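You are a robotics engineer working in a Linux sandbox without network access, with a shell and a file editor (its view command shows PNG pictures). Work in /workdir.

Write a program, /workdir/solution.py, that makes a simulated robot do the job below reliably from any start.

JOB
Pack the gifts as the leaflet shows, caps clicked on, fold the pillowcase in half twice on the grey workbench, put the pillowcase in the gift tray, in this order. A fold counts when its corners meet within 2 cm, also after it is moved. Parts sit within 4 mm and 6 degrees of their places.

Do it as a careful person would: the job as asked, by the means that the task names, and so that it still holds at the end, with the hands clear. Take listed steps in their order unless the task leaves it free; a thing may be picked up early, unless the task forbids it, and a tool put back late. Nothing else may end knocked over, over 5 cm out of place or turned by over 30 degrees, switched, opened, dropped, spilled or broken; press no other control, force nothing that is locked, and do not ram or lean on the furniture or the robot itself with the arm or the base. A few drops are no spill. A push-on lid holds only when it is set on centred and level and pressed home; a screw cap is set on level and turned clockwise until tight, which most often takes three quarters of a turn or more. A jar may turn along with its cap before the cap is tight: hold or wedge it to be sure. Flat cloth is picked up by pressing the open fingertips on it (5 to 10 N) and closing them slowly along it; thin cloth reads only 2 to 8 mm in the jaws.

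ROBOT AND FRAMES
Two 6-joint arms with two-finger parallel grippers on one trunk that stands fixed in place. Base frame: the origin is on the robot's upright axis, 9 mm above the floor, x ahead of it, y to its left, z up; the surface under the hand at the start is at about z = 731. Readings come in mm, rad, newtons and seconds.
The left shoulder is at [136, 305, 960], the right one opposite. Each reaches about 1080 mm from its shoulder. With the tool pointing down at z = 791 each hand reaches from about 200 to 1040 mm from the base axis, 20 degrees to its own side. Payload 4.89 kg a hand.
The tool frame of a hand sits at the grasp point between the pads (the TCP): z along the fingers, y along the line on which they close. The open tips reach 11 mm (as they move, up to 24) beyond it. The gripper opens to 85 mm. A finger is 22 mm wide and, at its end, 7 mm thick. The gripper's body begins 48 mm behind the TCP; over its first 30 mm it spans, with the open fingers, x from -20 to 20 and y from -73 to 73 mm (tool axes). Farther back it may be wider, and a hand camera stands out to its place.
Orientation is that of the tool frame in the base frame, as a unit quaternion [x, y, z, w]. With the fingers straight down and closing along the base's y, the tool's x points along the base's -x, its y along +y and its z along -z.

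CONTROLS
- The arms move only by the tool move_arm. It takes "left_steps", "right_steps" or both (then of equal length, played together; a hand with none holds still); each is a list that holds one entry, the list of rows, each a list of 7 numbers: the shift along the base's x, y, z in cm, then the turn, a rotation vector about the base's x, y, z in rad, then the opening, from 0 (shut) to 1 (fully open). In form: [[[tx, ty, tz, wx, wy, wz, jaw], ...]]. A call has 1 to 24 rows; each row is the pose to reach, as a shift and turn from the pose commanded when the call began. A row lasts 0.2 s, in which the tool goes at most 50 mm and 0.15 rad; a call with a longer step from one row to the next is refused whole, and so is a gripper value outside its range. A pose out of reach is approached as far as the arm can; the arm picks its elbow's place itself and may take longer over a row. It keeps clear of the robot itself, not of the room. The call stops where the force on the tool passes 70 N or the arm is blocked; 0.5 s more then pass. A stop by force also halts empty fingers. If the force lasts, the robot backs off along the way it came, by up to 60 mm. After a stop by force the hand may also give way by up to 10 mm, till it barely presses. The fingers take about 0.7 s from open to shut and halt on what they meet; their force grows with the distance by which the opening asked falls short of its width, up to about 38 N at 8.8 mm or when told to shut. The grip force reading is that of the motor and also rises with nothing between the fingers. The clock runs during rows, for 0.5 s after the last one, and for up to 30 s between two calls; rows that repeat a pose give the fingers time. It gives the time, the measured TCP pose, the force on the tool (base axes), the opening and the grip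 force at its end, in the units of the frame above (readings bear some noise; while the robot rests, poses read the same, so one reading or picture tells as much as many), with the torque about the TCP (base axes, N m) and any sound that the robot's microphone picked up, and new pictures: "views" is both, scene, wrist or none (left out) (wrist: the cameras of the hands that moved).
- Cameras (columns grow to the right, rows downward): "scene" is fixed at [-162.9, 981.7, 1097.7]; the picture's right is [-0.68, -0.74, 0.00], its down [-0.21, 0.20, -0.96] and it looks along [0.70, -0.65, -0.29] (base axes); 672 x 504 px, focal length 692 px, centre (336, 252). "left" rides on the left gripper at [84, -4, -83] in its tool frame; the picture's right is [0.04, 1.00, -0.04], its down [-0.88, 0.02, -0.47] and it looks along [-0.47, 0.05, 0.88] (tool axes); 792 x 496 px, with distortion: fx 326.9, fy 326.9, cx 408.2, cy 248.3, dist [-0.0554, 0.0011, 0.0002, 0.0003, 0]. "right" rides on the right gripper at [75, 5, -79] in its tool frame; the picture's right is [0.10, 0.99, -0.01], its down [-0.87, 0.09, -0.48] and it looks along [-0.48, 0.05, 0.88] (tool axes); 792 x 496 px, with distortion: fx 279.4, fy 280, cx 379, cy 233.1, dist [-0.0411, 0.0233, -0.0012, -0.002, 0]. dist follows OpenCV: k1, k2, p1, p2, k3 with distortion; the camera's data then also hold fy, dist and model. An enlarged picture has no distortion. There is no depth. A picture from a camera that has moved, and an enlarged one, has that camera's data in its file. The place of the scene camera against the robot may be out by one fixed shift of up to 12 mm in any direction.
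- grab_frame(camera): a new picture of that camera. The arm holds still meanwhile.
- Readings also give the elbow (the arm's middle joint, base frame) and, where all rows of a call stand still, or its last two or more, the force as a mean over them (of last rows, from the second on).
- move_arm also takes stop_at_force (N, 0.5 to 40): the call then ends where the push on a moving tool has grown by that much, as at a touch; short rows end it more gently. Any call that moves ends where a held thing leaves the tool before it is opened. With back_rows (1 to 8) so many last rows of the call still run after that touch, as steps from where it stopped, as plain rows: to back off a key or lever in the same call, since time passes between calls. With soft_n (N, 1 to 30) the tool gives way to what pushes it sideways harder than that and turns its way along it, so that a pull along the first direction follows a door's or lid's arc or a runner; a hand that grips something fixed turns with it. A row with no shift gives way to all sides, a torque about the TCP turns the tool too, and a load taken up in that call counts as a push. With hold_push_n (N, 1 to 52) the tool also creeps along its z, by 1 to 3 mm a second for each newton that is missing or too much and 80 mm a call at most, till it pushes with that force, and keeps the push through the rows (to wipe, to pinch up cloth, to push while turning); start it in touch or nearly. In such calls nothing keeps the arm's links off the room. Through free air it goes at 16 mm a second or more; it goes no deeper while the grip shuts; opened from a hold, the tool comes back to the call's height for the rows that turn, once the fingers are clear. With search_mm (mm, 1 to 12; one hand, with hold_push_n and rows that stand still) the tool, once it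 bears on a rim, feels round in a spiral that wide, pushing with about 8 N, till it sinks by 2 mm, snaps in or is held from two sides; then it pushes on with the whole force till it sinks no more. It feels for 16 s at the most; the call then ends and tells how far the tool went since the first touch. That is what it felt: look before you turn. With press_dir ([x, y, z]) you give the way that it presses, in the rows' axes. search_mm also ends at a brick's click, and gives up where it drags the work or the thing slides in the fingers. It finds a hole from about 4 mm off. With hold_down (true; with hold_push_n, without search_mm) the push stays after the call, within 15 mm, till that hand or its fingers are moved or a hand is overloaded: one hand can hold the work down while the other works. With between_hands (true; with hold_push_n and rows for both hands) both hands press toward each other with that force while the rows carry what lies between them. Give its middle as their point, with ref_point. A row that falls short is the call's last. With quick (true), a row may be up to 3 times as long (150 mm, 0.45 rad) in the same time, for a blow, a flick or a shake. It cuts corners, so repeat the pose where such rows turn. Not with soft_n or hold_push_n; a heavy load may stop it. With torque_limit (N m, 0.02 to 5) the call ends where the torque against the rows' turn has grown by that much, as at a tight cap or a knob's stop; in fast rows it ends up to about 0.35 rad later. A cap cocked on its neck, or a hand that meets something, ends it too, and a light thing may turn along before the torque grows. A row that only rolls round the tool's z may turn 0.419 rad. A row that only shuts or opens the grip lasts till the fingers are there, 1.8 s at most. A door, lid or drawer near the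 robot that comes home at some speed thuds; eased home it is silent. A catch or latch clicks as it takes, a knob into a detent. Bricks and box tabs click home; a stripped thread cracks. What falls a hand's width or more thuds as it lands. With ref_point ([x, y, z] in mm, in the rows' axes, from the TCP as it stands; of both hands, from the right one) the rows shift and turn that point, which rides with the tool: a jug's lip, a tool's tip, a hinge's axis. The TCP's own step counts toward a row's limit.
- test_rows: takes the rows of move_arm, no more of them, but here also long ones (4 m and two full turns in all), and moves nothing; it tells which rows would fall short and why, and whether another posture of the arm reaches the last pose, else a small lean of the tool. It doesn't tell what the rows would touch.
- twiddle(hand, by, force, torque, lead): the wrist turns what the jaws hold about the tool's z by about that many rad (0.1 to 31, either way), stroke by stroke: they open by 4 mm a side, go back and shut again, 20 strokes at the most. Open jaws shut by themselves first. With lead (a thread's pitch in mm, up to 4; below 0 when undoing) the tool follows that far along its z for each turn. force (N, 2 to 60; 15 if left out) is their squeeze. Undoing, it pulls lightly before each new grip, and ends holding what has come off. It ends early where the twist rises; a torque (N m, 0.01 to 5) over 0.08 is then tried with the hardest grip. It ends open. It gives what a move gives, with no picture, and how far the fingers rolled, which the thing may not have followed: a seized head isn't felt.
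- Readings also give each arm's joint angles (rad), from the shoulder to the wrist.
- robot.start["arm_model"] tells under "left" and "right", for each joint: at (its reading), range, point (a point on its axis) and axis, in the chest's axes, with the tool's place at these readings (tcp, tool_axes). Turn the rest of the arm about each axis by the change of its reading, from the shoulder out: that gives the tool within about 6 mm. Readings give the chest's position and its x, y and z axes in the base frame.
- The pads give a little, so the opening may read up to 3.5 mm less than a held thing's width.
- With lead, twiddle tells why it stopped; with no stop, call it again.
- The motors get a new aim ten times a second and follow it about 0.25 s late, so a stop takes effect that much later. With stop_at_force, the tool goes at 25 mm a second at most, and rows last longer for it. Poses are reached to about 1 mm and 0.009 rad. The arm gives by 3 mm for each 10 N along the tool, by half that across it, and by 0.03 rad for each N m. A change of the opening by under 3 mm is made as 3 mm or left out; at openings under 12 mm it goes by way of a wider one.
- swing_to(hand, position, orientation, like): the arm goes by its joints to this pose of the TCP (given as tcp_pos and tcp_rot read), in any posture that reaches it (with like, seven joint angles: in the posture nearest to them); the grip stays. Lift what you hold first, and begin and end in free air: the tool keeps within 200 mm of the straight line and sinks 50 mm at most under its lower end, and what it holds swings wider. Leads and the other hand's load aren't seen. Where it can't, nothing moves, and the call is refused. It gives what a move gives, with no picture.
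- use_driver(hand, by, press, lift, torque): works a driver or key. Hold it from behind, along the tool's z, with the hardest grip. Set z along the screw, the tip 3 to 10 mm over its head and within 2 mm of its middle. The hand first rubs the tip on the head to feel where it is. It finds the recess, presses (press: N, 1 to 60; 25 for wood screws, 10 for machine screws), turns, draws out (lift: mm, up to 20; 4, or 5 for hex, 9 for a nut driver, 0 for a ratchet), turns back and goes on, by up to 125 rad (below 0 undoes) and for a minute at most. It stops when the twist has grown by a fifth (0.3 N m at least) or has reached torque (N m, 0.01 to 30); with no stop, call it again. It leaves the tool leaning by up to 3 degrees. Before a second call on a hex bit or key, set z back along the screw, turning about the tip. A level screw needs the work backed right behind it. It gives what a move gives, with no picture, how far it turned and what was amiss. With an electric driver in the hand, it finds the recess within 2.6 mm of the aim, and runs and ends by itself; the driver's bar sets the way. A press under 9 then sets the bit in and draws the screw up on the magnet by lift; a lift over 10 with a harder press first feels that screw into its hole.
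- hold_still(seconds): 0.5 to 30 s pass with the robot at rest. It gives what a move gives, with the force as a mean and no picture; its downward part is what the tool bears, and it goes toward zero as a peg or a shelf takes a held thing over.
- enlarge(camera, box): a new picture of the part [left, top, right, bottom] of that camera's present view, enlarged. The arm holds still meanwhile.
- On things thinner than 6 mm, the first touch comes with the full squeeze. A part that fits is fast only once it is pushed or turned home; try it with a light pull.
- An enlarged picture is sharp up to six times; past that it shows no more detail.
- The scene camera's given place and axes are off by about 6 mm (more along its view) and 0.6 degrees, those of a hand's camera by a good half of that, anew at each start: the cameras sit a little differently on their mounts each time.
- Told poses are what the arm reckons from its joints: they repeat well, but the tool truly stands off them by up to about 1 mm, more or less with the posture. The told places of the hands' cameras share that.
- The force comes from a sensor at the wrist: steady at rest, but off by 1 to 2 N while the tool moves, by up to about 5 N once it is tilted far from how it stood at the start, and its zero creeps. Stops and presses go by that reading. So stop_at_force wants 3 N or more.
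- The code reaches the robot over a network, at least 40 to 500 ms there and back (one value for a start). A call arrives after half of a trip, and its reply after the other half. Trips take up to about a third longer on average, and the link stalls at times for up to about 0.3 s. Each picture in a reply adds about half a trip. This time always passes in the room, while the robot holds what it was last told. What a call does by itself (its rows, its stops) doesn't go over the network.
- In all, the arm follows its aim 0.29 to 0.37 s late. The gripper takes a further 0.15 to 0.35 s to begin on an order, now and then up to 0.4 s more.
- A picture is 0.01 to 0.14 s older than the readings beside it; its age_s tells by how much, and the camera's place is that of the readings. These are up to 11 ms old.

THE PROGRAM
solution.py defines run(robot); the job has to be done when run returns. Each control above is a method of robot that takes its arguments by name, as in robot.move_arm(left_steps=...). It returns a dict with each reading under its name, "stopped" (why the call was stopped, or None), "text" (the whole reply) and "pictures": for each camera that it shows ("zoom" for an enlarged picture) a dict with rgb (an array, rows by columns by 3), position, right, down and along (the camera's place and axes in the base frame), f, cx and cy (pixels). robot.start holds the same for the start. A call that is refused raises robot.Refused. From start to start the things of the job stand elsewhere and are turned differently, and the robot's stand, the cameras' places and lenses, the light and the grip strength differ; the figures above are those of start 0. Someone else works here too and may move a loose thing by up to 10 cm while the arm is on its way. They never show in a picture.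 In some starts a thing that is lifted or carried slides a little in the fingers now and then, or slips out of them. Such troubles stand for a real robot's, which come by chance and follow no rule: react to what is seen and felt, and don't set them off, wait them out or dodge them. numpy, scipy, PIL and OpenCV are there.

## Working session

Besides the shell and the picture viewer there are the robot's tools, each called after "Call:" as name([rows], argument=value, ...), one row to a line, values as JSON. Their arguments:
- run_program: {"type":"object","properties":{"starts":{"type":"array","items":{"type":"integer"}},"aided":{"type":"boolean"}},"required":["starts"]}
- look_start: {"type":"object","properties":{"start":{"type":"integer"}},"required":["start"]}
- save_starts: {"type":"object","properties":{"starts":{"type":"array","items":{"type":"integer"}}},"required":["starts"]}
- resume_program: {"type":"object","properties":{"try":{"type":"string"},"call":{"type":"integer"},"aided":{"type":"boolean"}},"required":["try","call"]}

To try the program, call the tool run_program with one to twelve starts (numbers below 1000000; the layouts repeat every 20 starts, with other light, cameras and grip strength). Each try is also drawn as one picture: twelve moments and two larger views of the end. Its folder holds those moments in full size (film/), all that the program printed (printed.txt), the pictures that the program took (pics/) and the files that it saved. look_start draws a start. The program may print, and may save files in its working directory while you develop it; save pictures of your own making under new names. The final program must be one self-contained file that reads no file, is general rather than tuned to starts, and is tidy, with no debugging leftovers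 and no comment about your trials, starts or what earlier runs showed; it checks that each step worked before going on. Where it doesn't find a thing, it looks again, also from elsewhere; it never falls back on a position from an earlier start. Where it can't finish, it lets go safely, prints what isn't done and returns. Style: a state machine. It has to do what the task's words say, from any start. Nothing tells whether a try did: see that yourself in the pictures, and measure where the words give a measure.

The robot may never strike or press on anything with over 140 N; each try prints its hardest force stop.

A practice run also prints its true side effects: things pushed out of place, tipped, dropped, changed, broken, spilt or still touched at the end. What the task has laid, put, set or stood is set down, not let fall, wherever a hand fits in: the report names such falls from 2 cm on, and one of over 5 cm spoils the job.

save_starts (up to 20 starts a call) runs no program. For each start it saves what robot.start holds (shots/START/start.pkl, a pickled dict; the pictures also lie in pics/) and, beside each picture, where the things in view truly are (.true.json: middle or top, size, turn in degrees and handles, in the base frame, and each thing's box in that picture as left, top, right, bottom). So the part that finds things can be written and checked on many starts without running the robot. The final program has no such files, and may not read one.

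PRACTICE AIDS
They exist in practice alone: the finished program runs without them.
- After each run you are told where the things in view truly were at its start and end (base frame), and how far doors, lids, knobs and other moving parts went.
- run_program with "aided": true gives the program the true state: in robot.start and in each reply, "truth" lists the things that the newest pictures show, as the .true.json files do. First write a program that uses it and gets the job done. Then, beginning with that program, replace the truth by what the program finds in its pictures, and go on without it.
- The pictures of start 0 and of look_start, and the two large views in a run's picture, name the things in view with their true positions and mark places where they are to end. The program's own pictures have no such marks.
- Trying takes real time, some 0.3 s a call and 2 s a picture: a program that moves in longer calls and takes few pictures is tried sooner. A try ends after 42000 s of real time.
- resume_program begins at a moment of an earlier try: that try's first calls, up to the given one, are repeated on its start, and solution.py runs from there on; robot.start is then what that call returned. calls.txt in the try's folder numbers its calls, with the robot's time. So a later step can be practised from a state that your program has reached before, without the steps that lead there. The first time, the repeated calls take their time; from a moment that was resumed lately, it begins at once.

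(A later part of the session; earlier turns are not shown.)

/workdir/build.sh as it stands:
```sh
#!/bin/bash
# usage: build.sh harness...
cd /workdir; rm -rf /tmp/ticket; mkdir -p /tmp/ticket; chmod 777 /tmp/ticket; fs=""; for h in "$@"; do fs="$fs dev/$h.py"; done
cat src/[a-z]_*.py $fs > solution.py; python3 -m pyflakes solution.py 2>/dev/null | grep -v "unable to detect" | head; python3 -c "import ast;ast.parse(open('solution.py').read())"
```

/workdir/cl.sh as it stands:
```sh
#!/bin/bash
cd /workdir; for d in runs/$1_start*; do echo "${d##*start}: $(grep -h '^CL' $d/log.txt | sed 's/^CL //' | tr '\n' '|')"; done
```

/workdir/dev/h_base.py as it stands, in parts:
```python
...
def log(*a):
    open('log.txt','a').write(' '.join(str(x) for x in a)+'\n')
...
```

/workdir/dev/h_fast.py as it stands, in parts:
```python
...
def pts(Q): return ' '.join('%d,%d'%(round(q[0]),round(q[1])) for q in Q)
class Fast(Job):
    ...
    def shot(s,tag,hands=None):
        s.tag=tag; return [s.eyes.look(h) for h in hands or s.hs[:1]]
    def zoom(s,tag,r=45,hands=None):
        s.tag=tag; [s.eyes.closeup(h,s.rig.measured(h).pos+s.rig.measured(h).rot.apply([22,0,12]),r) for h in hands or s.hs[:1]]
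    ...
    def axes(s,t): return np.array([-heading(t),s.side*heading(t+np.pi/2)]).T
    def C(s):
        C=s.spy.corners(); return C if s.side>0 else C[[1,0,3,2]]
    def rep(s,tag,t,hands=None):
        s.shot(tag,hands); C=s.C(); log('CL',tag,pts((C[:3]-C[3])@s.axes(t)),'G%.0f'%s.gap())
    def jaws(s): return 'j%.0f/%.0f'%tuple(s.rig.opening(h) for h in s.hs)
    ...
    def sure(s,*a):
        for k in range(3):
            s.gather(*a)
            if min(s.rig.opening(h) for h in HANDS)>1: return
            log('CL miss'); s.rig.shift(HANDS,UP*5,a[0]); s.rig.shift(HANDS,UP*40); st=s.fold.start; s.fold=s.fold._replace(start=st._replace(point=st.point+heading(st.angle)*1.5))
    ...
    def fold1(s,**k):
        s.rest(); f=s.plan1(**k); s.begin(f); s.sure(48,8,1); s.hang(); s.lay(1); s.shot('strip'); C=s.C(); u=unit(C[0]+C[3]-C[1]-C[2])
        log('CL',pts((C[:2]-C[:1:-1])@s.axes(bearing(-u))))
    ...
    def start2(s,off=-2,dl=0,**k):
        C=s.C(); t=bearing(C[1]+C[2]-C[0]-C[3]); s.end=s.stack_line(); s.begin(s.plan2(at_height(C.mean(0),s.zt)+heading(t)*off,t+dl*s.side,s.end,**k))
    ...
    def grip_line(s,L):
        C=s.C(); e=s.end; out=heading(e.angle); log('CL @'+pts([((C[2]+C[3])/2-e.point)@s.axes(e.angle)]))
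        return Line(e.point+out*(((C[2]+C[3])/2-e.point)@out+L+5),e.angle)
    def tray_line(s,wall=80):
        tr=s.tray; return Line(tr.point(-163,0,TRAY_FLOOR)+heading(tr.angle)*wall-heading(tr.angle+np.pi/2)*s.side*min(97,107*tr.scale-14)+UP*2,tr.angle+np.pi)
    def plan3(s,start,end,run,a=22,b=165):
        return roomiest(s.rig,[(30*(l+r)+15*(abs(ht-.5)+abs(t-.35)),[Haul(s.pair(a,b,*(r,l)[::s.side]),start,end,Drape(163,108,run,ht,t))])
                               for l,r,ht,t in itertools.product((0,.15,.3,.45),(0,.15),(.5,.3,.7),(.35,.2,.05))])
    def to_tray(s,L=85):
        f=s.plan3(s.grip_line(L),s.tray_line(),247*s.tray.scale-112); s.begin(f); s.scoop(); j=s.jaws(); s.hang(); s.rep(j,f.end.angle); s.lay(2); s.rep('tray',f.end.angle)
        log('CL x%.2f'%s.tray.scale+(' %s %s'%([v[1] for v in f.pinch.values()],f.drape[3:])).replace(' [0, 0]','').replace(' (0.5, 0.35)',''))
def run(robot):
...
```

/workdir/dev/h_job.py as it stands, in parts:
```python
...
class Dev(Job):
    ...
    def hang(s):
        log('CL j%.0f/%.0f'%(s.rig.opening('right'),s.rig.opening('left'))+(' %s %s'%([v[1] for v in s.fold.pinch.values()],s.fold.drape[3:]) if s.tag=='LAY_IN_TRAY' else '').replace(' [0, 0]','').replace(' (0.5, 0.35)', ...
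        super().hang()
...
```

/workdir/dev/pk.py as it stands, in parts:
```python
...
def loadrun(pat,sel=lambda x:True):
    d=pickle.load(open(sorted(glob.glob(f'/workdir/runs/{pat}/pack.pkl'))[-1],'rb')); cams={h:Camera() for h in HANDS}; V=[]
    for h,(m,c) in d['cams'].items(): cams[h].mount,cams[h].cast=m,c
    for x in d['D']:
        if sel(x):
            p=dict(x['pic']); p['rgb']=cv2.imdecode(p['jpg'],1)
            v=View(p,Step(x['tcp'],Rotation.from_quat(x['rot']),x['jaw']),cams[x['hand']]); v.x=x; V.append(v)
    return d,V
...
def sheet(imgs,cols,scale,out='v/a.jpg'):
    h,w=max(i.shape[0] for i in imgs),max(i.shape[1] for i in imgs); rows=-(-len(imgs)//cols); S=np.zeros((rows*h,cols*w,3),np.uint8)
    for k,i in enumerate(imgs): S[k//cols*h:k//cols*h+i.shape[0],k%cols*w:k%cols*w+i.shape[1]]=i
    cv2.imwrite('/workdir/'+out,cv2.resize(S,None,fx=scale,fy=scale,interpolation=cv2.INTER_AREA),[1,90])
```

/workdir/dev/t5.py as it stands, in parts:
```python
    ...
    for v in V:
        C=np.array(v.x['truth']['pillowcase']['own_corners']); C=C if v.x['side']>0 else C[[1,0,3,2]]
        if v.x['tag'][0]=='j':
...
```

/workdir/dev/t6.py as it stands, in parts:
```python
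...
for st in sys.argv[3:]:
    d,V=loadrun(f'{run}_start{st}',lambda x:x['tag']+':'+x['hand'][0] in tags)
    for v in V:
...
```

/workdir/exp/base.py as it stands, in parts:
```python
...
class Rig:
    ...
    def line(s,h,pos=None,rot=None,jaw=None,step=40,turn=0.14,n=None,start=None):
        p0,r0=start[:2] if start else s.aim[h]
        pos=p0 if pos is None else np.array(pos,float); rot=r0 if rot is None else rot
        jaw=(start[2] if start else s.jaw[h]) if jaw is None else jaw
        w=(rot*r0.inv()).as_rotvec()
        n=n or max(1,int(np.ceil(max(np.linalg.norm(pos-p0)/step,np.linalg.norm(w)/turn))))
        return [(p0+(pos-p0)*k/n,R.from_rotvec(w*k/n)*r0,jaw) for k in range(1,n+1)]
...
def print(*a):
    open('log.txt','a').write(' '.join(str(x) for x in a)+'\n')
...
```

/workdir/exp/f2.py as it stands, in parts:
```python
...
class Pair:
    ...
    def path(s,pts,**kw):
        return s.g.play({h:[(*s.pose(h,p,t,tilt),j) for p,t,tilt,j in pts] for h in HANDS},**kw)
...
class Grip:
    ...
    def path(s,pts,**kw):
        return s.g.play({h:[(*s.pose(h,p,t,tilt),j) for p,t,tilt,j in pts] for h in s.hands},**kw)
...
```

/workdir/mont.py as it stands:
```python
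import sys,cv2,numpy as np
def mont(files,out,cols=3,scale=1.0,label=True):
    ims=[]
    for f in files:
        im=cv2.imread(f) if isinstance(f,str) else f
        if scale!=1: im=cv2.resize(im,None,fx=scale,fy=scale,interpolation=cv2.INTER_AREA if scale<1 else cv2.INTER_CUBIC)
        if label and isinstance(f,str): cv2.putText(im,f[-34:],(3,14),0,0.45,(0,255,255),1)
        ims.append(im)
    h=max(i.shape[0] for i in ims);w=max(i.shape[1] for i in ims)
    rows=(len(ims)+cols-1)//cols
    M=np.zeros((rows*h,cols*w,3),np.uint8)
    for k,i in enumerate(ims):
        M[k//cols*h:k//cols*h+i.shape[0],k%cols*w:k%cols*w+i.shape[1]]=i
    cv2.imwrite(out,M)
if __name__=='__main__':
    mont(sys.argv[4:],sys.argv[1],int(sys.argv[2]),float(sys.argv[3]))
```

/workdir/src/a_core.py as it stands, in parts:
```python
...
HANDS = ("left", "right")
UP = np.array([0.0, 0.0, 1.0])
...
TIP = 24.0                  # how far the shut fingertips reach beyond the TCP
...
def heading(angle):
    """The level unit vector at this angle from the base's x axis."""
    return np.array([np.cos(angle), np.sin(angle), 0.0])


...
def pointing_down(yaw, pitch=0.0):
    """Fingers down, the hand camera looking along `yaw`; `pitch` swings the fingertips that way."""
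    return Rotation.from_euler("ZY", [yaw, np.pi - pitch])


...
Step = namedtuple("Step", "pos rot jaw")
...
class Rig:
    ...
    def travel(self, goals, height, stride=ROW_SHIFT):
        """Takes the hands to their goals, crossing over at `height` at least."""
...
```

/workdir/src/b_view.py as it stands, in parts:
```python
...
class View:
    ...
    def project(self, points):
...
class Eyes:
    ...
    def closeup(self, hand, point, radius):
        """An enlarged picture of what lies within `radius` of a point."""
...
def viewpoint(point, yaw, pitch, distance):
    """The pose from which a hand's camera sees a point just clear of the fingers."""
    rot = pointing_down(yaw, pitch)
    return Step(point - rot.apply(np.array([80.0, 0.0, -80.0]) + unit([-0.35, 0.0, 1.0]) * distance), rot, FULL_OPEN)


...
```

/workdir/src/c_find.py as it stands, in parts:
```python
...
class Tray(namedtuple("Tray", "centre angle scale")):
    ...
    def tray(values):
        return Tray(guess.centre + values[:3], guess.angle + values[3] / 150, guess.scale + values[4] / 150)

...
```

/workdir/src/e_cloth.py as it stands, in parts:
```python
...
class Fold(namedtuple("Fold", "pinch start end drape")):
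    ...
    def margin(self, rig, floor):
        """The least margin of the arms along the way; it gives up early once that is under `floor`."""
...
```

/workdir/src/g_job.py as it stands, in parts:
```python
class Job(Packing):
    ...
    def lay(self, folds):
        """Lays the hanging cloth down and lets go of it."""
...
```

```bash
cd /workdir && ./cl.sh 015 | sed 's/CLOTH done[^|]*|//' | cut -c1-520; sed -n '/^def run/,$p' runs/015_start*/solution.py | head -40 | cut -c1-240; grep -n -A9 "def drag" dev/h_k1.py | cut -c1-220
```

```text
1008: lift (-279 -3 0) (-25 -6 19) (-22 0 25) (-273 -4 2) top 53 open 0.44 d03 6 d12 8 max 257|hang (-59 -69 0) (25 -17 209) (11 -1 238) (-23 -9 6) top 267 open 0.11 d03 70 d12 36 max 257|half (-58 -69 0) (-122 -17 48) (-135 -1 75) (-26 -10 0) top 104 open 0.29 d03 67 d12 33 max 133|laid (-57 -69 0) (-105 -21 2) (-50 -1 10) (-28 -10 0) top 41 open 0.25 d03 66 d12 59 max 78|done (-52 -78 0) (-101 -24 2) (-52 -6 4) (-32 -13 0) top 46 open 0.27 d03 68 d12 52 max 72|
1028: lift (-277 7 0) (-24 -8 19) (-24 -2 24) (-271 6 2) top 53 open 0.45 d03 6 d12 8 max 254|hang (-48 -39 0) (8 -139 155) (10 -3 239) (-24 -5 7) top 268 open 0.11 d03 41 d12 159 max 248|half (-47 -39 0) (-88 -135 20) (-134 -4 76) (-20 -7 0) top 105 open 0.28 d03 42 d12 149 max 149|laid (-47 -39 0) (-82 -128 3) (-49 -3 9) (-20 -7 0) top 40 open 0.24 d03 42 d12 129 max 136|done (-23 -40 0) (-57 -137 9) (-5 -7 5) (2 -4 0) top 36 open 0.26 d03 43 d12 140 max 145|
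1068: lift (-275 -15 0) (-37 -4 22) (-34 0 26) (-269 -15 2) top 62 open 0.4 d03 6 d12 5 max 243|hang (-42 -3 0) (9 -3 216) (10 0 221) (-34 -1 7) top 257 open 0.09 d03 10 d12 6 max 227|half (-41 -4 0) (-137 -3 53) (-135 0 57) (-28 -2 2) top 94 open 0.28 d03 12 d12 5 max 120|laid (-40 -3 0) (-71 -3 8) (-70 0 12) (-28 -2 2) top 48 open 0.25 d03 12 d12 5 max 43|done (-24 -2 0) (-38 -5 3) (-20 -2 5) (-12 -1 2) top 24 open 0.25 d03 12 d12 18 max 26|
1108: lift (-270 3 0) (-30 -3 18) (-25 1 23) (-265 0 3) top 62 open 0.42 d03 6 d12 7 max 245|hang (-22 -10 0) (10 -4 222) (14 0 226) (-20 -2 10) top 266 open 0.08 d03 12 d12 7 max 229|half (-17 -11 0) (-135 -4 59) (-131 1 64) (-19 -8 1) top 103 open 0.29 d03 3 d12 8 max 132|laid (40 -14 0) (-66 -3 2) (-56 1 8) (22 -9 1) top 47 open 0.29 d03 19 d12 12 max 106|done (45 -14 0) (-45 -5 2) (-31 -1 5) (27 -9 1) top 37 open 0.31 d03 19 d12 15 max 91|
1128: lift (16 16 0) (-275 1 1) (-269 -14 2) (-27 1 20) top 60 open 0.48 d03 49 d12 15 max 291|laid (-164 -61 18) (-28 -1 1) (-34 13 2) (-66 -1 5) top 45 open 0.24 d03 114 d12 15 max 150|open (-168 -58 17) (-26 -3 1) (-32 10 2) (-82 -7 6) top 36 open 0.24 d03 100 d12 14 max 153|swept (-156 -70 20) (-27 -2 0) (-34 12 2) (-15 -6 33) top 38 open 0.28 d03 155 d12 15 max 155|done (-145 -69 20) (-28 -1 0) (-34 12 2) (25 -16 1) top 37 open 0.29 d03 179 d12 14 max 179|
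1148: lift (16 9 0) (-277 4 1) (-280 0 3) (-27 2 16) top 52 open 0.49 d03 46 d12 5 max 296|laid (-196 -121 0) (-25 -5 1) (-21 0 3) (-60 -2 5) top 38 open 0.27 d03 180 d12 6 max 212|open (-195 -117 0) (-22 -7 1) (-18 -2 3) (-71 -10 6) top 31 open 0.26 d03 163 d12 6 max 210|swept (-174 -133 1) (-22 -7 0) (-18 -2 2) (-13 -16 35) top 35 open 0.28 d03 201 d12 6 max 202|done (-173 -134 1) (-22 -7 0) (-18 -2 2) (14 -3 3) top 31 open 0.29 d03 228 d12 6 max 228|
1208: lift (-35 8 0) (-266 16 1) (-269 11 3) (-27 2 32) top 65 open 0.42 d03 33 d12 6 max 244|laid (-82 -9 5) (-35 -16 1) (-32 -11 3) (-81 -1 10) top 46 open 0.22 d03 9 d12 6 max 50|open (-86 -10 3) (-40 -18 1) (-37 -12 2) (-86 -1 6) top 35 open 0.23 d03 9 d12 6 max 50|swept (3 -9 2) (49 -19 1) (52 -14 3) (3 -2 4) top 35 open 0.22 d03 7 d12 6 max 51|done (2 -9 7) (50 -18 1) (52 -14 3) (2 -2 10) top 35 open 0.23 d03 7 d12 5 max 51|
1228: lift (14 17 0) (-275 0 1) (-277 1 3) (-35 3 15) top 51 open 0.47 d03 52 d12 2 max 291|laid (-213 -113 0) (-28 -1 1) (-26 0 3) (-63 -3 5) top 37 open 0.27 d03 185 d12 3 max 218|open (-210 -117 0) (-28 -1 1) (-25 -1 3) (-74 -11 8) top 31 open 0.27 d03 172 d12 3 max 218|swept (-183 -141 0) (-28 -1 0) (-26 0 2) (-48 -4 13) top 33 open 0.26 d03 192 d12 3 max 210|done (-183 -141 0) (-28 -1 0) (-25 -1 2) (-48 -4 11) top 32 open 0.26 d03 192 d12 3 max 211|
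def run(robot):
    g=Rig(robot); k=variant(robot)
    kind,w,F,rel,b=[('swing',50,10,'drop',170),('swing',50,10,'unpinch',170),('swing',70,10,'drop',170),('swing',70,10,'unpinch',170),('swing',44,14,'unpinch',155),('swing',60,14,'back',180),
                ('conv',50,10,0.0,170),('conv',44,14,0.0,170),('conv',70,10,0.0,170),('conv',50,10,0.5,170),('conv',60,14,0.5,155),('conv',50,14,0.0,180)][k]
    print('VAR',k,kind,w,F,rel,b)
    o,zt=fold1(g,-70)
    A,B,d=strip(g,zt); a=14; L=302
    if kind=='conv': A,B=B,A
    t=unit(A-B); P=Pair(g,t,b-a); e=w/2+10
    p=A+d*(a+b)/2-t*e
    P.go(p+Z*220,t); P.go(p+Z*100,t,jaw=w); P.go(p+Z*8,t)
    pinch(g,HANDS,w,(F,2),zt)
    P.go(p+Z*40,t,step=15); g.log('lift'); rep(g,'lift',A,t)
    Lh=L-e-w/2; m=p+t*e
    if kind=='swing':
        top=m-t*40+Z*(Lh+12); O=A-t*40; m=m-t*40
        P.path([(q,t,0,0) for q in seg(p+Z*40,m-t*120+Z*(Lh+12),25)+seg(m-t*120+Z*(Lh+12),top,15)]); rep(g,'hang',O,t,O+Z*130,230)
        mid=m-t*(L/2-5)+Z*(Lh-L/2); end=m-t*(e+w/2)+Z*25
        P.path([(q,t,0,0) for q in seg(top,m+Z*(Lh+2),10)+seg(m+Z*(Lh+2),mid,15)]); rep(g,'half',O,t,O-t*70)
        P.path([(q,t,0,0) for q in seg(mid,end,12)]); g.log('laid'); rep(g,'laid',O,t,O-t*70)
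        if rel=='drop':
            P.path([(end+t*w/2*s,t,0,w*s) for s in (.33,.66,1,1)]); fin=end+t*w/2
        elif rel=='back':
            P.path([(q,t,0,0) for q in seg(end,end-t*8-Z*14,4)]); end=end-t*8-Z*14
            P.path([(end+t*(w/2+8)*s,t,0,w*s) for s in (.33,.66,1,1)]); fin=end+t*(w/2+8)
        else:
            P.path([(q,t,0,0) for q in seg(end,end-t*8-Z*19,4)]); end=end-t*8-Z*19; g.log('down')
            P.path([(end+t*(w/2+8)*s-Z*(24-tip(w*s)),t,0,w*s) for s in (.25,.5,.75,1,1)]); fin=end+t*(w/2+8); g.log('open')
        P.go(fin+Z*150,t); rep(g,'done',O,t,O-t*70)
    else:
        O=B; m2=m-t*L   # target edge
        end=m2+t*(e+w/2)+Z*25; c=(p+end)/2; c[2]=zt; rad=np.linalg.norm((p-end)[:2])/2
        pts=[c+t*rad*np.cos(x)+Z*(25+(Lh-L/2-25)*np.sin(x)) for x in np.linspace(0.3,np.pi,20)]
        P.path([(q,t,-rel*i/19,0) for i,q in enumerate(pts)]); g.log('laid'); rep(g,'laid',O,-t,O+t*70)
        P.path([(end-Z*8,t,-rel,j) for j in (0,36,36)]); rep(g,'open',O,-t,O+t*70)
        fin=end-Z*8-t*(w+30)
        P.go(fin,t,-rel,step=10); rep(g,'swept',O,-t,O+t*70)
        P.go(fin+Z*150,t); rep(g,'done',O,-t,O+t*70)
import time, pickle
import numpy as np, cv2
```

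```bash
cd /workdir && grep -n -B1 -A7 "drag" dev/h_k1.py | cut -c1-200 | head -30; python3 - <<'E'
p='/workdir/dev/h_fast.py'; s=open(p).read()
s=s.replace(".replace(' (0.5, 0.35)','')",".replace(' (0.5, 0.35, 0.0)','')")
s=s.replace("    def to_tray(s,L=85):\n        f=s.plan3(s.grip_line(L),s.tray_line(),247*s.tray.scale-112)","""    def pleat(s,C0):
        s.shot('pleat'); D=(s.C()-C0)@s.axes(s.fold.start.angle); D[[0,3],0]*=-1; log('CL p',pts(D[[3,0,1,2]]))
    def diag(s,tag,line,far=110,pitches=(.8,.6,.4,.2),turns=(.7,)):
        p=line.point-heading(line.angle)*far+UP*3
        s.rig.travel({'left':Step(np.array([380.0,540.0,s.zt+300]),pointing_down(0),85)},s.zt+200)
        for turn in turns:
            for pitch in pitches:
                pose=viewpoint(p,line.angle-np.pi/2+turn,pitch,330)
                if s.rig.margin({'right':pose})>5 and pose.pos[2]>s.zt+150: break
            s.rig.travel({'right':pose},s.zt+170); s.tag=tag; s.eyes.closeup('right',p,50)
    def to_tray(s,L=85,**k):
        f=s.plan3(s.grip_line(L),s.tray_line(),247*s.tray.scale-112,**k)""")
open(p,'w').write(s)
E
cat > dev/x2.py <<'E'
def trial(s):
    a=[22,12][s.i%2]; log('CL',a)
    s.fold1(); C0=s.C(); s.start2(off=-2,drift=-25,a=a); s.sure(75,14,4); j=s.jaws(); s.pleat(C0); s.hang(); s.zoom('hang',60); s.lay(2); s.rep(j,s.end.angle,HANDS)
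    s.diag('diag',s.end,turns=(.7,-.5))
    s.to_tray(b=155); s.diag('tdiag',s.tray_line(),90,turns=(-1.6,))
E
./build.sh h_base h_fast x2
```

```text
2-    s=Lab(robot); rig=s.rig; i=ticket()
3:    off,prim=[(-4,'fence'),(-3,'drag'),(-1,'fence'),(0,'drag'),(1,'fence'),(2,'drag'),(-5,'fence'),(-6,'drag'),(1,'drag'),(-3,'fence')][i]
4-    w,ca,e,pin=[(75,30,15,1),(75,30,15,0),(85,30,15,1),(85,30,15,0),(75,30,15,1)][i%5]
5-    log('CL',off,prim,w,pin)
6-    try:
7-        s.survey(); s.fold1(); s.fold2(off); t=s.t; zt=s.zt
8-        s.see('out',t-np.pi/2); s.see('diag',t-np.pi/4,.5); s.see('f2')
9-        for k in range(3):
10-            if s.gap()<11: break
```

Call:
run_program(starts=[0,1,3,4,5,8,11,13,14,15,17,19], aided=true)

```text
start 0: the program ran to its end; ended at 121 s after 45 calls; force stops 0; side effects: none; picture: runs/045_start0/film.png
truly, at the start (base frame, mm): pillow mist bottle middle [692.0, 629.0, 791.0], turned -49.0 degrees; sleep balm jar middle [500.0, 507.0, 761.0], turned 4.0 degrees; lavender oil bottle middle [606.0, 560.0, 779.0], turned 139.0 degrees; white spray cap middle [718.0, 522.0, 753.0], turned -111.0 degrees; balm lid middle [599.0, 443.0, 747.0], turned 126.0 degrees; pillowcase middle [688.0, 191.0, 731.0], its own corners [[452.0, 298.0, 732.0], [520.0, 4.0, 732.0], [914.0, 90.0, 733.0], [846.0, 383.0, 732.0]], 100% lying open; grey workbench top [865.0, 203.0, 731.0], turned -76.0 degrees; gift tray top [715.0, -178.0, 735.0], turned -76.0 degrees; small gift board middle [616.0, 522.0, 735.0], turned -65.0 degrees
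truly, at the end (base frame, mm): pillow mist bottle middle [692.0, 629.0, 791.0], turned -49.0 degrees; sleep balm jar middle [500.0, 507.0, 761.0], turned 4.0 degrees; lavender oil bottle middle [606.0, 560.0, 779.0], turned 139.0 degrees; white spray cap middle [718.0, 522.0, 753.0], turned -111.0 degrees; balm lid middle [599.0, 443.0, 747.0], turned 126.0 degrees; pillowcase middle [700.0, -160.0, 743.0], its own corners [[796.0, -144.0, 743.0], [768.0, -104.0, 736.0], [788.0, -260.0, 736.0], [778.0, -241.0, 737.0]], 27% lying open; grey workbench top [865.0, 203.0, 731.0], turned -76.0 degrees; gift tray top [715.0, -178.0, 735.0], turned -76.0 degrees; gift tray middle [753.0, -169.0, 751.0], turned -76.0 degrees; small gift board middle [616.0, 522.0, 735.0], turned -65.0 degrees

start 1: the program ran to its end; ended at 117 s after 45 calls; force stops 0; side effects: none; picture: runs/045_start1/film.png
truly, at the start (base frame, mm): pillow mist bottle middle [639.0, 324.0, 788.0], turned 152.0 degrees; sleep balm jar middle [489.0, 311.0, 761.0], turned -63.0 degrees; lavender oil bottle middle [625.0, 209.0, 777.0], turned -41.0 degrees; white spray cap middle [753.0, 229.0, 753.0], turned 15.0 degrees; balm lid middle [709.0, 295.0, 747.0], turned -1.0 degrees; pillowcase middle [638.0, -65.0, 732.0], its own corners [[434.0, 94.0, 732.0], [431.0, -208.0, 732.0], [833.0, -218.0, 733.0], [837.0, 84.0, 732.0]], 100% lying open; grey workbench top [812.0, -96.0, 731.0], turned -90.0 degrees; gift tray top [579.0, -430.0, 735.0], turned -90.0 degrees; small gift board middle [622.0, 269.0, 735.0], turned -110.0 degrees; gift tray middle [616.0, -430.0, 750.0], turned -90.0 degrees; gift set leaflet middle [1009.0, -68.0, 858.0], turned -85.0 degrees
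truly, at the end (base frame, mm): pillow mist bottle middle [639.0, 324.0, 788.0], turned 152.0 degrees; sleep balm jar middle [489.0, 311.0, 761.0], turned -63.0 degrees; lavender oil bottle middle [625.0, 209.0, 777.0], turned -41.0 degrees; white spray cap middle [753.0, 229.0, 753.0], turned 15.0 degrees; balm lid middle [709.0, 295.0, 747.0], turned -1.0 degrees; pillowcase middle [578.0, -425.0, 741.0], its own corners [[647.0, -521.0, 738.0], [644.0, -522.0, 737.0], [644.0, -527.0, 736.0], [634.0, -520.0, 741.0]], 25% lying open; grey workbench top [812.0, -96.0, 731.0], turned -90.0 degrees; gift tray top [579.0, -430.0, 735.0], turned -90.0 degrees; gift tray middle [616.0, -430.0, 750.0], turned -90.0 degrees

start 3: the program ran to its end; ended at 134 s after 45 calls; force stops 0; side effects: none; picture: runs/045_start3/film.png
truly, at the start (base frame, mm): pillow mist bottle middle [657.0, 317.0, 798.0], turned -26.0 degrees; sleep balm jar middle [437.0, 303.0, 767.0], turned 163.0 degrees; lavender oil bottle middle [507.0, 359.0, 786.0], turned -45.0 degrees; white spray cap middle [639.0, 359.0, 758.0], turned -110.0 degrees; balm lid middle [490.0, 230.0, 752.0], turned 162.0 degrees; pillowcase middle [558.0, -12.0, 737.0], its own corners [[353.0, 146.0, 737.0], [351.0, -156.0, 737.0], [754.0, -163.0, 738.0], [756.0, 138.0, 737.0]], 100% lying open; grey workbench top [732.0, -41.0, 736.0], turned -90.0 degrees; gift tray top [497.0, -377.0, 740.0], turned -90.0 degrees; small gift board middle [562.0, 317.0, 740.0], turned -63.0 degrees; gift tray middle [539.0, -377.0, 757.0], turned -90.0 degrees
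truly, at the end (base frame, mm): pillow mist bottle middle [657.0, 317.0, 798.0], turned -26.0 degrees; sleep balm jar middle [437.0, 303.0, 767.0], turned 163.0 degrees; lavender oil bottle middle [507.0, 359.0, 786.0], turned -45.0 degrees; white spray cap middle [639.0, 359.0, 758.0], turned -110.0 degrees; balm lid middle [490.0, 230.0, 752.0], turned 162.0 degrees; pillowcase middle [475.0, -375.0, 746.0], its own corners [[550.0, -466.0, 745.0], [543.0, -461.0, 743.0], [563.0, -457.0, 741.0], [535.0, -468.0, 746.0]], 26% lying open; grey workbench top [732.0, -41.0, 736.0], turned -90.0 degrees; gift tray top [497.0, -377.0, 740.0], turned -90.0 degrees; gift tray middle [539.0, -377.0, 757.0], turned -90.0 degrees; small gift board middle [562.0, 317.0, 740.0], turned -63.0 degrees

start 4: the program ran to its end; ended at 120 s after 45 calls; force stops 0; side effects: none; picture: runs/045_start4/film.png
truly, at the start (base frame, mm): pillow mist bottle middle [480.0, 418.0, 795.0], turned -55.0 degrees; sleep balm jar middle [420.0, 324.0, 759.0], turned -165.0 degrees; lavender oil bottle middle [671.0, 408.0, 784.0], turned -78.0 degrees; white spray cap middle [567.0, 419.0, 759.0], turned 160.0 degrees; balm lid middle [593.0, 349.0, 754.0], turned -82.0 degrees; pillowcase middle [576.0, 43.0, 738.0], its own corners [[369.0, 198.0, 739.0], [372.0, -104.0, 739.0], [774.0, -105.0, 740.0], [772.0, 196.0, 739.0]], 100% lying open; grey workbench top [751.0, 16.0, 738.0], turned -89.0 degrees; gift tray top [525.0, -323.0, 742.0], turned -89.0 degrees; gift tray middle [562.0, -323.0, 757.0], turned -89.0 degrees; small gift board middle [555.0, 390.0, 742.0], turned -106.0 degrees; gift set leaflet middle [945.0, 4.0, 875.0], turned -80.0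 degrees
truly, at the end (base frame, mm): pillow mist bottle middle [480.0, 418.0, 795.0], turned -55.0 degrees; sleep balm jar middle [420.0, 324.0, 759.0], turned -165.0 degrees; lavender oil bottle middle [671.0, 408.0, 784.0], turned -78.0 degrees; white spray cap middle [567.0, 419.0, 759.0], turned 160.0 degrees; balm lid middle [593.0, 349.0, 754.0], turned -82.0 degrees; pillowcase middle [522.0, -319.0, 747.0], its own corners [[593.0, -414.0, 746.0], [593.0, -416.0, 744.0], [589.0, -421.0, 742.0], [580.0, -415.0, 748.0]], 26% lying open; grey workbench top [751.0, 16.0, 738.0], turned -89.0 degrees; gift tray top [525.0, -323.0, 742.0], turned -89.0 degrees; gift tray middle [562.0, -323.0, 757.0], turned -89.0 degrees; small gift board middle [555.0, 390.0, 742.0], turned -106.0 degrees

start 5: the program ran to its end; ended at 136 s after 45 calls; force stops 0; side effects: none; picture: runs/045_start5/film.png
truly, at the start (base frame, mm): pillow mist bottle middle [761.0, 227.0, 813.0], turned 27.0 degrees; sleep balm jar middle [575.0, 310.0, 781.0], turned -104.0 degrees; lavender oil bottle middle [538.0, 277.0, 800.0], turned -2.0 degrees; white spray cap middle [668.0, 425.0, 762.0], turned -10.0 degrees; balm lid middle [750.0, 346.0, 765.0], turned -46.0 degrees; pillowcase middle [643.0, -9.0, 749.0], its own corners [[462.0, 176.0, 749.0], [418.0, -122.0, 749.0], [815.0, -187.0, 751.0], [860.0, 111.0, 749.0]], 100% lying open; grey workbench top [811.0, -63.0, 748.0], turned -98.0 degrees; gift tray top [529.0, -362.0, 753.0], turned -98.0 degrees; small gift board middle [652.0, 311.0, 752.0], turned -101.0 degrees; gift tray middle [572.0, -368.0, 770.0], turned -98.0 degrees
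truly, at the end (base frame, mm): pillow mist bottle middle [761.0, 227.0, 813.0], turned 27.0 degrees; sleep balm jar middle [575.0, 310.0, 781.0], turned -104.0 degrees; lavender oil bottle middle [538.0, 277.0, 800.0], turned -2.0 degrees; white spray cap middle [668.0, 425.0, 762.0], turned -10.0 degrees; balm lid middle [750.0, 346.0, 765.0], turned -46.0 degrees; pillowcase middle [503.0, -363.0, 758.0], its own corners [[563.0, -463.0, 754.0], [560.0, -468.0, 753.0], [542.0, -469.0, 753.0], [550.0, -460.0, 758.0]], 25% lying open; grey workbench top [811.0, -63.0, 748.0], turned -98.0 degrees; gift tray top [529.0, -362.0, 753.0], turned -98.0 degrees; gift tray middle [572.0, -368.0, 770.0], turned -98.0 degrees

start 8: the program ran to its end; ended at 110 s after 45 calls; force stops 0; side effects: none; picture: runs/045_start8/film.png
truly, at the start (base frame, mm): pillow mist bottle middle [598.0, 461.0, 810.0], turned 132.0 degrees; sleep balm jar middle [416.0, 514.0, 777.0], turned -55.0 degrees; lavender oil bottle middle [451.0, 429.0, 798.0], turned -88.0 degrees; white spray cap middle [553.0, 418.0, 772.0], turned -125.0 degrees; balm lid middle [656.0, 378.0, 766.0], turned 75.0 degrees; pillowcase middle [612.0, 130.0, 750.0], its own corners [[399.0, 278.0, 750.0], [412.0, -23.0, 750.0], [815.0, -11.0, 752.0], [802.0, 290.0, 750.0]], 100% lying open; grey workbench top [787.0, 110.0, 750.0], turned -87.0 degrees; gift tray top [570.0, -237.0, 753.0], turned -87.0 degrees; small gift board middle [560.0, 448.0, 754.0], turned -95.0 degrees; gift tray middle [610.0, -235.0, 769.0], turned -87.0 degrees
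truly, at the end (base frame, mm): pillow mist bottle middle [598.0, 461.0, 810.0], turned 132.0 degrees; sleep balm jar middle [416.0, 514.0, 777.0], turned -55.0 degrees; lavender oil bottle middle [451.0, 429.0, 798.0], turned -88.0 degrees; white spray cap middle [553.0, 418.0, 772.0], turned -125.0 degrees; balm lid middle [656.0, 378.0, 766.0], turned 75.0 degrees; pillowcase middle [558.0, -233.0, 760.0], its own corners [[634.0, -316.0, 758.0], [636.0, -319.0, 756.0], [642.0, -327.0, 754.0], [622.0, -317.0, 760.0]], 26% lying open; grey workbench top [787.0, 110.0, 750.0], turned -87.0 degrees; gift tray top [570.0, -237.0, 753.0], turned -87.0 degrees; gift tray middle [610.0, -235.0, 769.0], turned -87.0 degrees; small gift board middle [560.0, 448.0, 754.0], turned -95.0 degrees

start 11: the program ran to its end; ended at 116 s after 45 calls; force stops 0; side effects: none; picture: runs/045_start11/film.png
truly, at the start (base frame, mm): pillow mist bottle middle [687.0, 474.0, 788.0], turned 19.0 degrees; sleep balm jar middle [471.0, 454.0, 760.0], turned -93.0 degrees; lavender oil bottle middle [604.0, 486.0, 777.0], turned 39.0 degrees; white spray cap middle [451.0, 379.0, 752.0], turned -112.0 degrees; balm lid middle [565.0, 427.0, 747.0], turned -178.0 degrees; pillowcase middle [686.0, 133.0, 731.0], its own corners [[451.0, 242.0, 731.0], [515.0, -52.0, 731.0], [910.0, 28.0, 733.0], [846.0, 323.0, 731.0]], 100% lying open; grey workbench top [862.0, 142.0, 731.0], turned -77.0 degrees; gift tray top [709.0, -236.0, 734.0], turned -77.0 degrees; small gift board middle [577.0, 457.0, 735.0], turned -77.0 degrees; gift tray middle [746.0, -228.0, 749.0], turned -77.0 degrees
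truly, at the end (base frame, mm): pillow mist bottle middle [687.0, 474.0, 788.0], turned 19.0 degrees; sleep balm jar middle [471.0, 454.0, 760.0], turned -93.0 degrees; lavender oil bottle middle [604.0, 486.0, 777.0], turned 39.0 degrees; white spray cap middle [451.0, 379.0, 752.0], turned -112.0 degrees; balm lid middle [565.0, 427.0, 747.0], turned -178.0 degrees; pillowcase middle [703.0, -234.0, 741.0], its own corners [[796.0, -310.0, 739.0], [792.0, -310.0, 736.0], [782.0, -323.0, 735.0], [780.0, -317.0, 741.0]], 25% lying open; grey workbench top [862.0, 142.0, 731.0], turned -77.0 degrees; gift tray top [709.0, -236.0, 734.0], turned -77.0 degrees; gift tray middle [746.0, -228.0, 749.0], turned -77.0 degrees; small gift board middle [577.0, 457.0, 735.0], turned -77.0 degrees

start 13: the program ran to its end; ended at 119 s after 45 calls; force stops 0; side effects: none; picture: runs/045_start13/film.png
truly, at the start (base frame, mm): pillow mist bottle middle [616.0, 467.0, 796.0], turned 94.0 degrees; sleep balm jar middle [378.0, 436.0, 765.0], turned -8.0 degrees; lavender oil bottle middle [450.0, 527.0, 784.0], turned -128.0 degrees; white spray cap middle [457.0, 462.0, 756.0], turned -153.0 degrees; balm lid middle [496.0, 393.0, 746.0], turned -2.0 degrees; pillowcase middle [614.0, 148.0, 734.0], its own corners [[378.0, 253.0, 734.0], [448.0, -41.0, 734.0], [841.0, 48.0, 735.0], [771.0, 341.0, 734.0]], 100% lying open; grey workbench top [791.0, 161.0, 733.0], turned -76.0 degrees; gift tray top [641.0, -221.0, 737.0], turned -76.0 degrees; small gift board middle [493.0, 489.0, 737.0], turned -68.0 degrees; gift tray middle [682.0, -211.0, 754.0], turned -76.0 degrees
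truly, at the end (base frame, mm): pillow mist bottle middle [616.0, 467.0, 796.0], turned 94.0 degrees; sleep balm jar middle [378.0, 436.0, 765.0], turned -8.0 degrees; lavender oil bottle middle [450.0, 527.0, 784.0], turned -128.0 degrees; white spray cap middle [457.0, 462.0, 756.0], turned -153.0 degrees; balm lid middle [496.0, 393.0, 746.0], turned -2.0 degrees; pillowcase middle [622.0, -230.0, 744.0], its own corners [[715.0, -301.0, 741.0], [713.0, -308.0, 740.0], [715.0, -309.0, 738.0], [702.0, -304.0, 744.0]], 27% lying open; grey workbench top [791.0, 161.0, 733.0], turned -76.0 degrees; gift tray top [641.0, -221.0, 737.0], turned -76.0 degrees; gift tray middle [682.0, -211.0, 754.0], turned -76.0 degrees; small gift board middle [493.0, 489.0, 737.0], turned -68.0 degrees

start 14: the program ran to its end; ended at 114 s after 45 calls; force stops 0; side effects: none; picture: runs/045_start14/film.png
truly, at the start (base frame, mm): pillow mist bottle middle [717.0, 475.0, 809.0], turned 6.0 degrees; sleep balm jar middle [439.0, 389.0, 776.0], turned 74.0 degrees; lavender oil bottle middle [626.0, 459.0, 797.0], turned 33.0 degrees; white spray cap middle [514.0, 507.0, 772.0], turned -22.0 degrees; balm lid middle [444.0, 532.0, 766.0], turned -106.0 degrees; pillowcase middle [692.0, 160.0, 750.0], its own corners [[456.0, 266.0, 750.0], [524.0, -27.0, 750.0], [917.0, 59.0, 752.0], [849.0, 353.0, 750.0]], 100% lying open; grey workbench top [868.0, 172.0, 750.0], turned -76.0 degrees; gift tray top [720.0, -208.0, 753.0], turned -76.0 degrees; small gift board middle [574.0, 502.0, 754.0], turned -77.0 degrees; gift tray middle [758.0, -199.0, 769.0], turned -76.0 degrees
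truly, at the end (base frame, mm): pillow mist bottle middle [717.0, 475.0, 809.0], turned 6.0 degrees; sleep balm jar middle [439.0, 389.0, 776.0], turned 74.0 degrees; lavender oil bottle middle [626.0, 459.0, 797.0], turned 33.0 degrees; white spray cap middle [514.0, 507.0, 772.0], turned -22.0 degrees; balm lid middle [444.0, 532.0, 766.0], turned -106.0 degrees; pillowcase middle [709.0, -211.0, 758.0], its own corners [[802.0, -279.0, 758.0], [799.0, -294.0, 756.0], [800.0, -292.0, 754.0], [789.0, -284.0, 760.0]], 26% lying open; grey workbench top [868.0, 172.0, 750.0], turned -76.0 degrees; gift tray top [720.0, -208.0, 753.0], turned -76.0 degrees; gift tray middle [758.0, -199.0, 769.0], turned -76.0 degrees; small gift board middle [574.0, 502.0, 754.0], turned -77.0 degrees

start 15: the program ran to its end; ended at 110 s after 45 calls; force stops 0; side effects: none; picture: runs/045_start15/film.png
truly, at the start (base frame, mm): pillow mist bottle middle [499.0, 318.0, 779.0], turned 36.0 degrees; sleep balm jar middle [786.0, 440.0, 751.0], turned -68.0 degrees; lavender oil bottle middle [582.0, 460.0, 776.0], turned -146.0 degrees; white spray cap middle [630.0, 378.0, 752.0], turned -155.0 degrees; balm lid middle [707.0, 410.0, 746.0], turned 17.0 degrees; pillowcase middle [627.0, 47.0, 731.0], its own corners [[441.0, 227.0, 731.0], [406.0, -73.0, 731.0], [805.0, -124.0, 733.0], [840.0, 175.0, 731.0]], 100% lying open; grey workbench top [797.0, -1.0, 731.0], turned -96.0 degrees; gift tray top [531.0, -309.0, 734.0], turned -96.0 degrees; small gift board middle [637.0, 389.0, 735.0], turned -109.0 degrees; gift tray middle [567.0, -313.0, 749.0], turned -96.0 degrees
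truly, at the end (base frame, mm): pillow mist bottle middle [499.0, 318.0, 779.0], turned 36.0 degrees; sleep balm jar middle [786.0, 440.0, 751.0], turned -68.0 degrees; lavender oil bottle middle [582.0, 460.0, 776.0], turned -146.0 degrees; white spray cap middle [630.0, 378.0, 752.0], turned -155.0 degrees; balm lid middle [707.0, 410.0, 746.0], turned 17.0 degrees; pillowcase middle [525.0, -303.0, 742.0], its own corners [[590.0, -403.0, 740.0], [586.0, -406.0, 736.0], [579.0, -412.0, 735.0], [574.0, -403.0, 743.0]], 25% lying open; grey workbench top [797.0, -1.0, 731.0], turned -96.0 degrees; gift tray top [531.0, -309.0, 734.0], turned -96.0 degrees; gift tray middle [567.0, -313.0, 749.0], turned -96.0 degrees; small gift board middle [637.0, 389.0, 735.0], turned -109.0 degrees

start 17: the program ran to its end; ended at 112 s after 45 calls; force stops 0; side effects: none; picture: runs/045_start17/film.png
truly, at the start (base frame, mm): pillow mist bottle middle [664.0, 523.0, 754.0], turned 122.0 degrees; sleep balm jar middle [415.0, 399.0, 766.0], turned 150.0 degrees; lavender oil bottle middle [636.0, 381.0, 776.0], turned 119.0 degrees; white spray cap middle [501.0, 461.0, 758.0], turned 21.0 degrees; balm lid middle [451.0, 310.0, 751.0], turned -104.0 degrees; pillowcase middle [603.0, 79.0, 735.0], its own corners [[378.0, 207.0, 736.0], [419.0, -92.0, 736.0], [818.0, -43.0, 737.0], [778.0, 256.0, 736.0]], 100% lying open; grey workbench top [780.0, 75.0, 735.0], turned -82.0 degrees; gift tray top [594.0, -291.0, 739.0], turned -82.0 degrees; small gift board middle [494.0, 405.0, 739.0], turned -60.0 degrees; gift tray middle [635.0, -285.0, 755.0], turned -82.0 degrees; gift set leaflet middle [1017.0, -106.0, 862.0], turned -73.0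 degrees
truly, at the end (base frame, mm): pillow mist bottle middle [664.0, 523.0, 754.0], turned 122.0 degrees; sleep balm jar middle [415.0, 399.0, 766.0], turned 150.0 degrees; lavender oil bottle middle [636.0, 381.0, 776.0], turned 119.0 degrees; white spray cap middle [501.0, 461.0, 758.0], turned 21.0 degrees; balm lid middle [451.0, 310.0, 751.0], turned -104.0 degrees; pillowcase middle [570.0, -290.0, 746.0], its own corners [[663.0, -370.0, 745.0], [658.0, -364.0, 741.0], [658.0, -372.0, 740.0], [648.0, -376.0, 747.0]], 25% lying open; grey workbench top [780.0, 75.0, 735.0], turned -82.0 degrees; gift tray top [594.0, -291.0, 739.0], turned -82.0 degrees; gift tray middle [635.0, -285.0, 755.0], turned -82.0 degrees; small gift board middle [494.0, 405.0, 739.0], turned -60.0 degrees

start 19: the program ran to its end; ended at 131 s after 45 calls; force stops 0; side effects: none; picture: runs/045_start19/film.png
truly, at the start (base frame, mm): pillow mist bottle middle [602.0, 481.0, 747.0], turned 3.0 degrees; sleep balm jar middle [379.0, 308.0, 755.0], turned 33.0 degrees; lavender oil bottle middle [539.0, 437.0, 768.0], turned 25.0 degrees; white spray cap middle [417.0, 389.0, 751.0], turned -164.0 degrees; balm lid middle [474.0, 436.0, 742.0], turned -97.0 degrees; pillowcase middle [576.0, 67.0, 731.0], its own corners [[359.0, 207.0, 731.0], [382.0, -94.0, 731.0], [784.0, -67.0, 732.0], [761.0, 233.0, 731.0]], 100% lying open; grey workbench top [753.0, 52.0, 730.0], turned -85.0 degrees; gift tray top [550.0, -302.0, 734.0], turned -85.0 degrees; small gift board middle [530.0, 344.0, 734.0], turned -90.0 degrees; gift tray middle [587.0, -299.0, 749.0], turned -85.0 degrees
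truly, at the end (base frame, mm): pillow mist bottle middle [602.0, 481.0, 747.0], turned 3.0 degrees; sleep balm jar middle [379.0, 308.0, 755.0], turned 33.0 degrees; lavender oil bottle middle [539.0, 437.0, 768.0], turned 25.0 degrees; white spray cap middle [417.0, 389.0, 751.0], turned -164.0 degrees; balm lid middle [474.0, 436.0, 742.0], turned -97.0 degrees; pillowcase middle [547.0, -292.0, 740.0], its own corners [[630.0, -375.0, 738.0], [630.0, -380.0, 736.0], [640.0, -372.0, 735.0], [607.0, -378.0, 740.0]], 25% lying open; grey workbench top [753.0, 52.0, 730.0], turned -85.0 degrees; gift tray top [550.0, -302.0, 734.0], turned -85.0 degrees; gift tray middle [587.0, -299.0, 749.0], turned -85.0 degrees; small gift board middle [530.0, 344.0, 734.0], turned -90.0 degrees
```

```bash
cd /workdir && ./cl.sh 045
```

```text
0: 12|6,0 7,0|p 36,2 33,2 33,-1 32,-1|j10/4 46,-79 -6,-107 5,9 G117|@118,-8|j4/4 -9,-84 -13,-117 -18,14 G138|tray 41,-90 23,-135 5,21 G157|x1.00|
1: 22|7,1 7,-1|p 41,4 35,4 33,4 38,7|j4/4 15,-1 10,-1 4,1 G15|@106,4|j10/4 3,0 -26,2 -31,8 G38|tray 13,1 10,2 10,7 G13|x0.94 [0, 0.15]|
11: 12|7,-1 7,-2|p 47,4 37,4 35,2 36,2|j4/3 15,-2 12,-4 1,5 G16|@106,6|j7/3 -11,-2 -27,-8 -26,9 G40|tray 17,-3 13,-4 1,6 G20|x0.95|
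13: 12|6,1 7,-1|p 43,5 34,4 37,8 39,7|j5/4 12,-1 9,1 4,4 G13|@109,5|j11/6 -8,-1 -10,9 -15,12 G29|tray 13,0 10,7 11,8 G15|x1.07|
14: 22|6,0 7,0|p 40,3 35,2 36,3 37,4|j4/3 14,-5 9,-1 2,3 G16|@106,7|j7/4 0,-2 -10,8 -25,10 G35|tray 14,-2 7,12 9,10 G15|x0.98|
15: 22|6,2 6,-1|p 41,4 33,2 33,4 38,6|j4/3 13,-4 7,-2 2,4 G14|@106,9|j7/3 -5,-5 -30,-8 -31,8 G42|tray 16,-2 12,2 6,8 G16|x0.93|
17: 12|6,-1 6,-2|p 45,1 34,0 35,5 37,5|j4/4 13,-1 7,-9 0,-2 G14|@108,-4|j10/8 2,-3 -25,-12 -31,-2 G39|tray 16,-4 12,-10 10,-3 G17|x1.03|
19: 12|7,-1 7,-2|p 37,1 32,1 34,1 35,3|j7/4 17,-2 10,-2 3,4 G18|@105,3|j10/4 1,-3 -3,5 -5,-2 G51|tray 23,-1 23,4 33,-3 G34|x0.94|
3: 22|5,0 7,-3|p 40,3 33,2 34,-1 37,-1|j5/3 16,-2 11,-7 5,-3 G16|@108,1|j5/4 -6,-1 -21,-11 -32,-16 G64|tray 15,-2 8,-7 28,-11 G30|x1.06 (0.5, 0.05, 0.0)|
4: 22|5,0 6,-3|p 40,3 34,2 36,3 37,3|j4/4 14,-3 7,1 2,5 G15|@109,6|j13/4 -10,-2 -14,2 -20,11 G31|tray 13,-1 13,1 9,6 G14|x0.94|
5: 22|6,1 6,0|p 39,1 34,2 36,2 36,4|j6/4 11,-1 8,3 -3,10 G18|@107,4|j5/5 -7,-2 -14,4 -41,3 G43|tray 13,1 11,7 -7,10 G22|x1.09|
8: 12|6,1 6,-1|p 46,3 35,1 35,5 38,8|j4/3 16,-3 9,-2 3,4 G17|@105,5|j8/4 -4,-1 -16,6 -22,19 G33|tray 12,0 14,3 19,11 G23|x1.00|
```

```bash
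cd /workdir && cat > dev/t7.py <<'E'
import sys; sys.path.insert(0,'dev')
from pk import *
run=sys.argv[1]; I=[]
for st in sys.argv[2:]:
    d,V=loadrun(f'{run}_start{st}',lambda x:x['hand']=='right' and (x['tag'][0]=='j' or x['tag'] in('hang','tray')))
    out=[]
    for v in V:
        C=np.array(v.x['truth']['pillowcase']['own_corners'])[[3,0,1,2]]; p=v.hand_pose; tip=p.pos+p.rot.apply(UP*TIP)
        if v.x['jaw']<20: out.append(str(np.linalg.norm(C-tip,axis=1).round().astype(int))); last=v
        else: out.append('G%.0f'%np.linalg.norm(C[:,None]-C[None],axis=2).max())
    print(st,*out)
    v=last; c=v.project(v.hand_pose.pos+v.hand_pose.rot.apply([25,0,15])).astype(int); im=v.rgb[c[1]-105:c[1]+105,c[0]-120:c[0]+120,::-1].astype(np.float32)
    lo,hi=np.percentile(im,[2,99.5]); im=cv2.resize((np.clip((im-lo)/(hi-lo),0,1)**.9*255).astype(np.uint8),None,fx=1.9,fy=1.9,interpolation=cv2.INTER_CUBIC)
    cv2.putText(im,f"{st} {v.x['tag']} {out[-1]}",(10,25),0,.8,(0,255,0),2); I.append(im)
sheet(I,4,1)
E
python3 dev/t7.py 045 1 13 14 15 4 17 11 5 8 3 19 0
```

```text
1 [105 124 123 122] G15 [ 92 107 105 111] G13
13 [109 123 122 121] G13 [ 89 104 104 113] G15
14 [105 122 123 123] G16 [ 90 105 105 109] G15
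15 [107 124 123 121] G14 [ 86 103 105 110] G16
4 [104 122 121 121] G15 [ 89 103 106 111] G14
17 [104 123 123 120] G14 [ 89 106 103 107] G17
11 [101 121 120 119] G16 [ 83 103 104 107] G20
5 [106 122 123 122] G18 [79 93 95 89] G22
8 [101 122 119 121] G17 [ 86 101  99 101] G23
3 [106 123 124 123] G16 [ 84 101  96 133] G30
19 [106 125 124 121] G18 [ 87 114 115 137] G34
0 [113 159 178 127] G117 [ 90 160 184 106] G157
```

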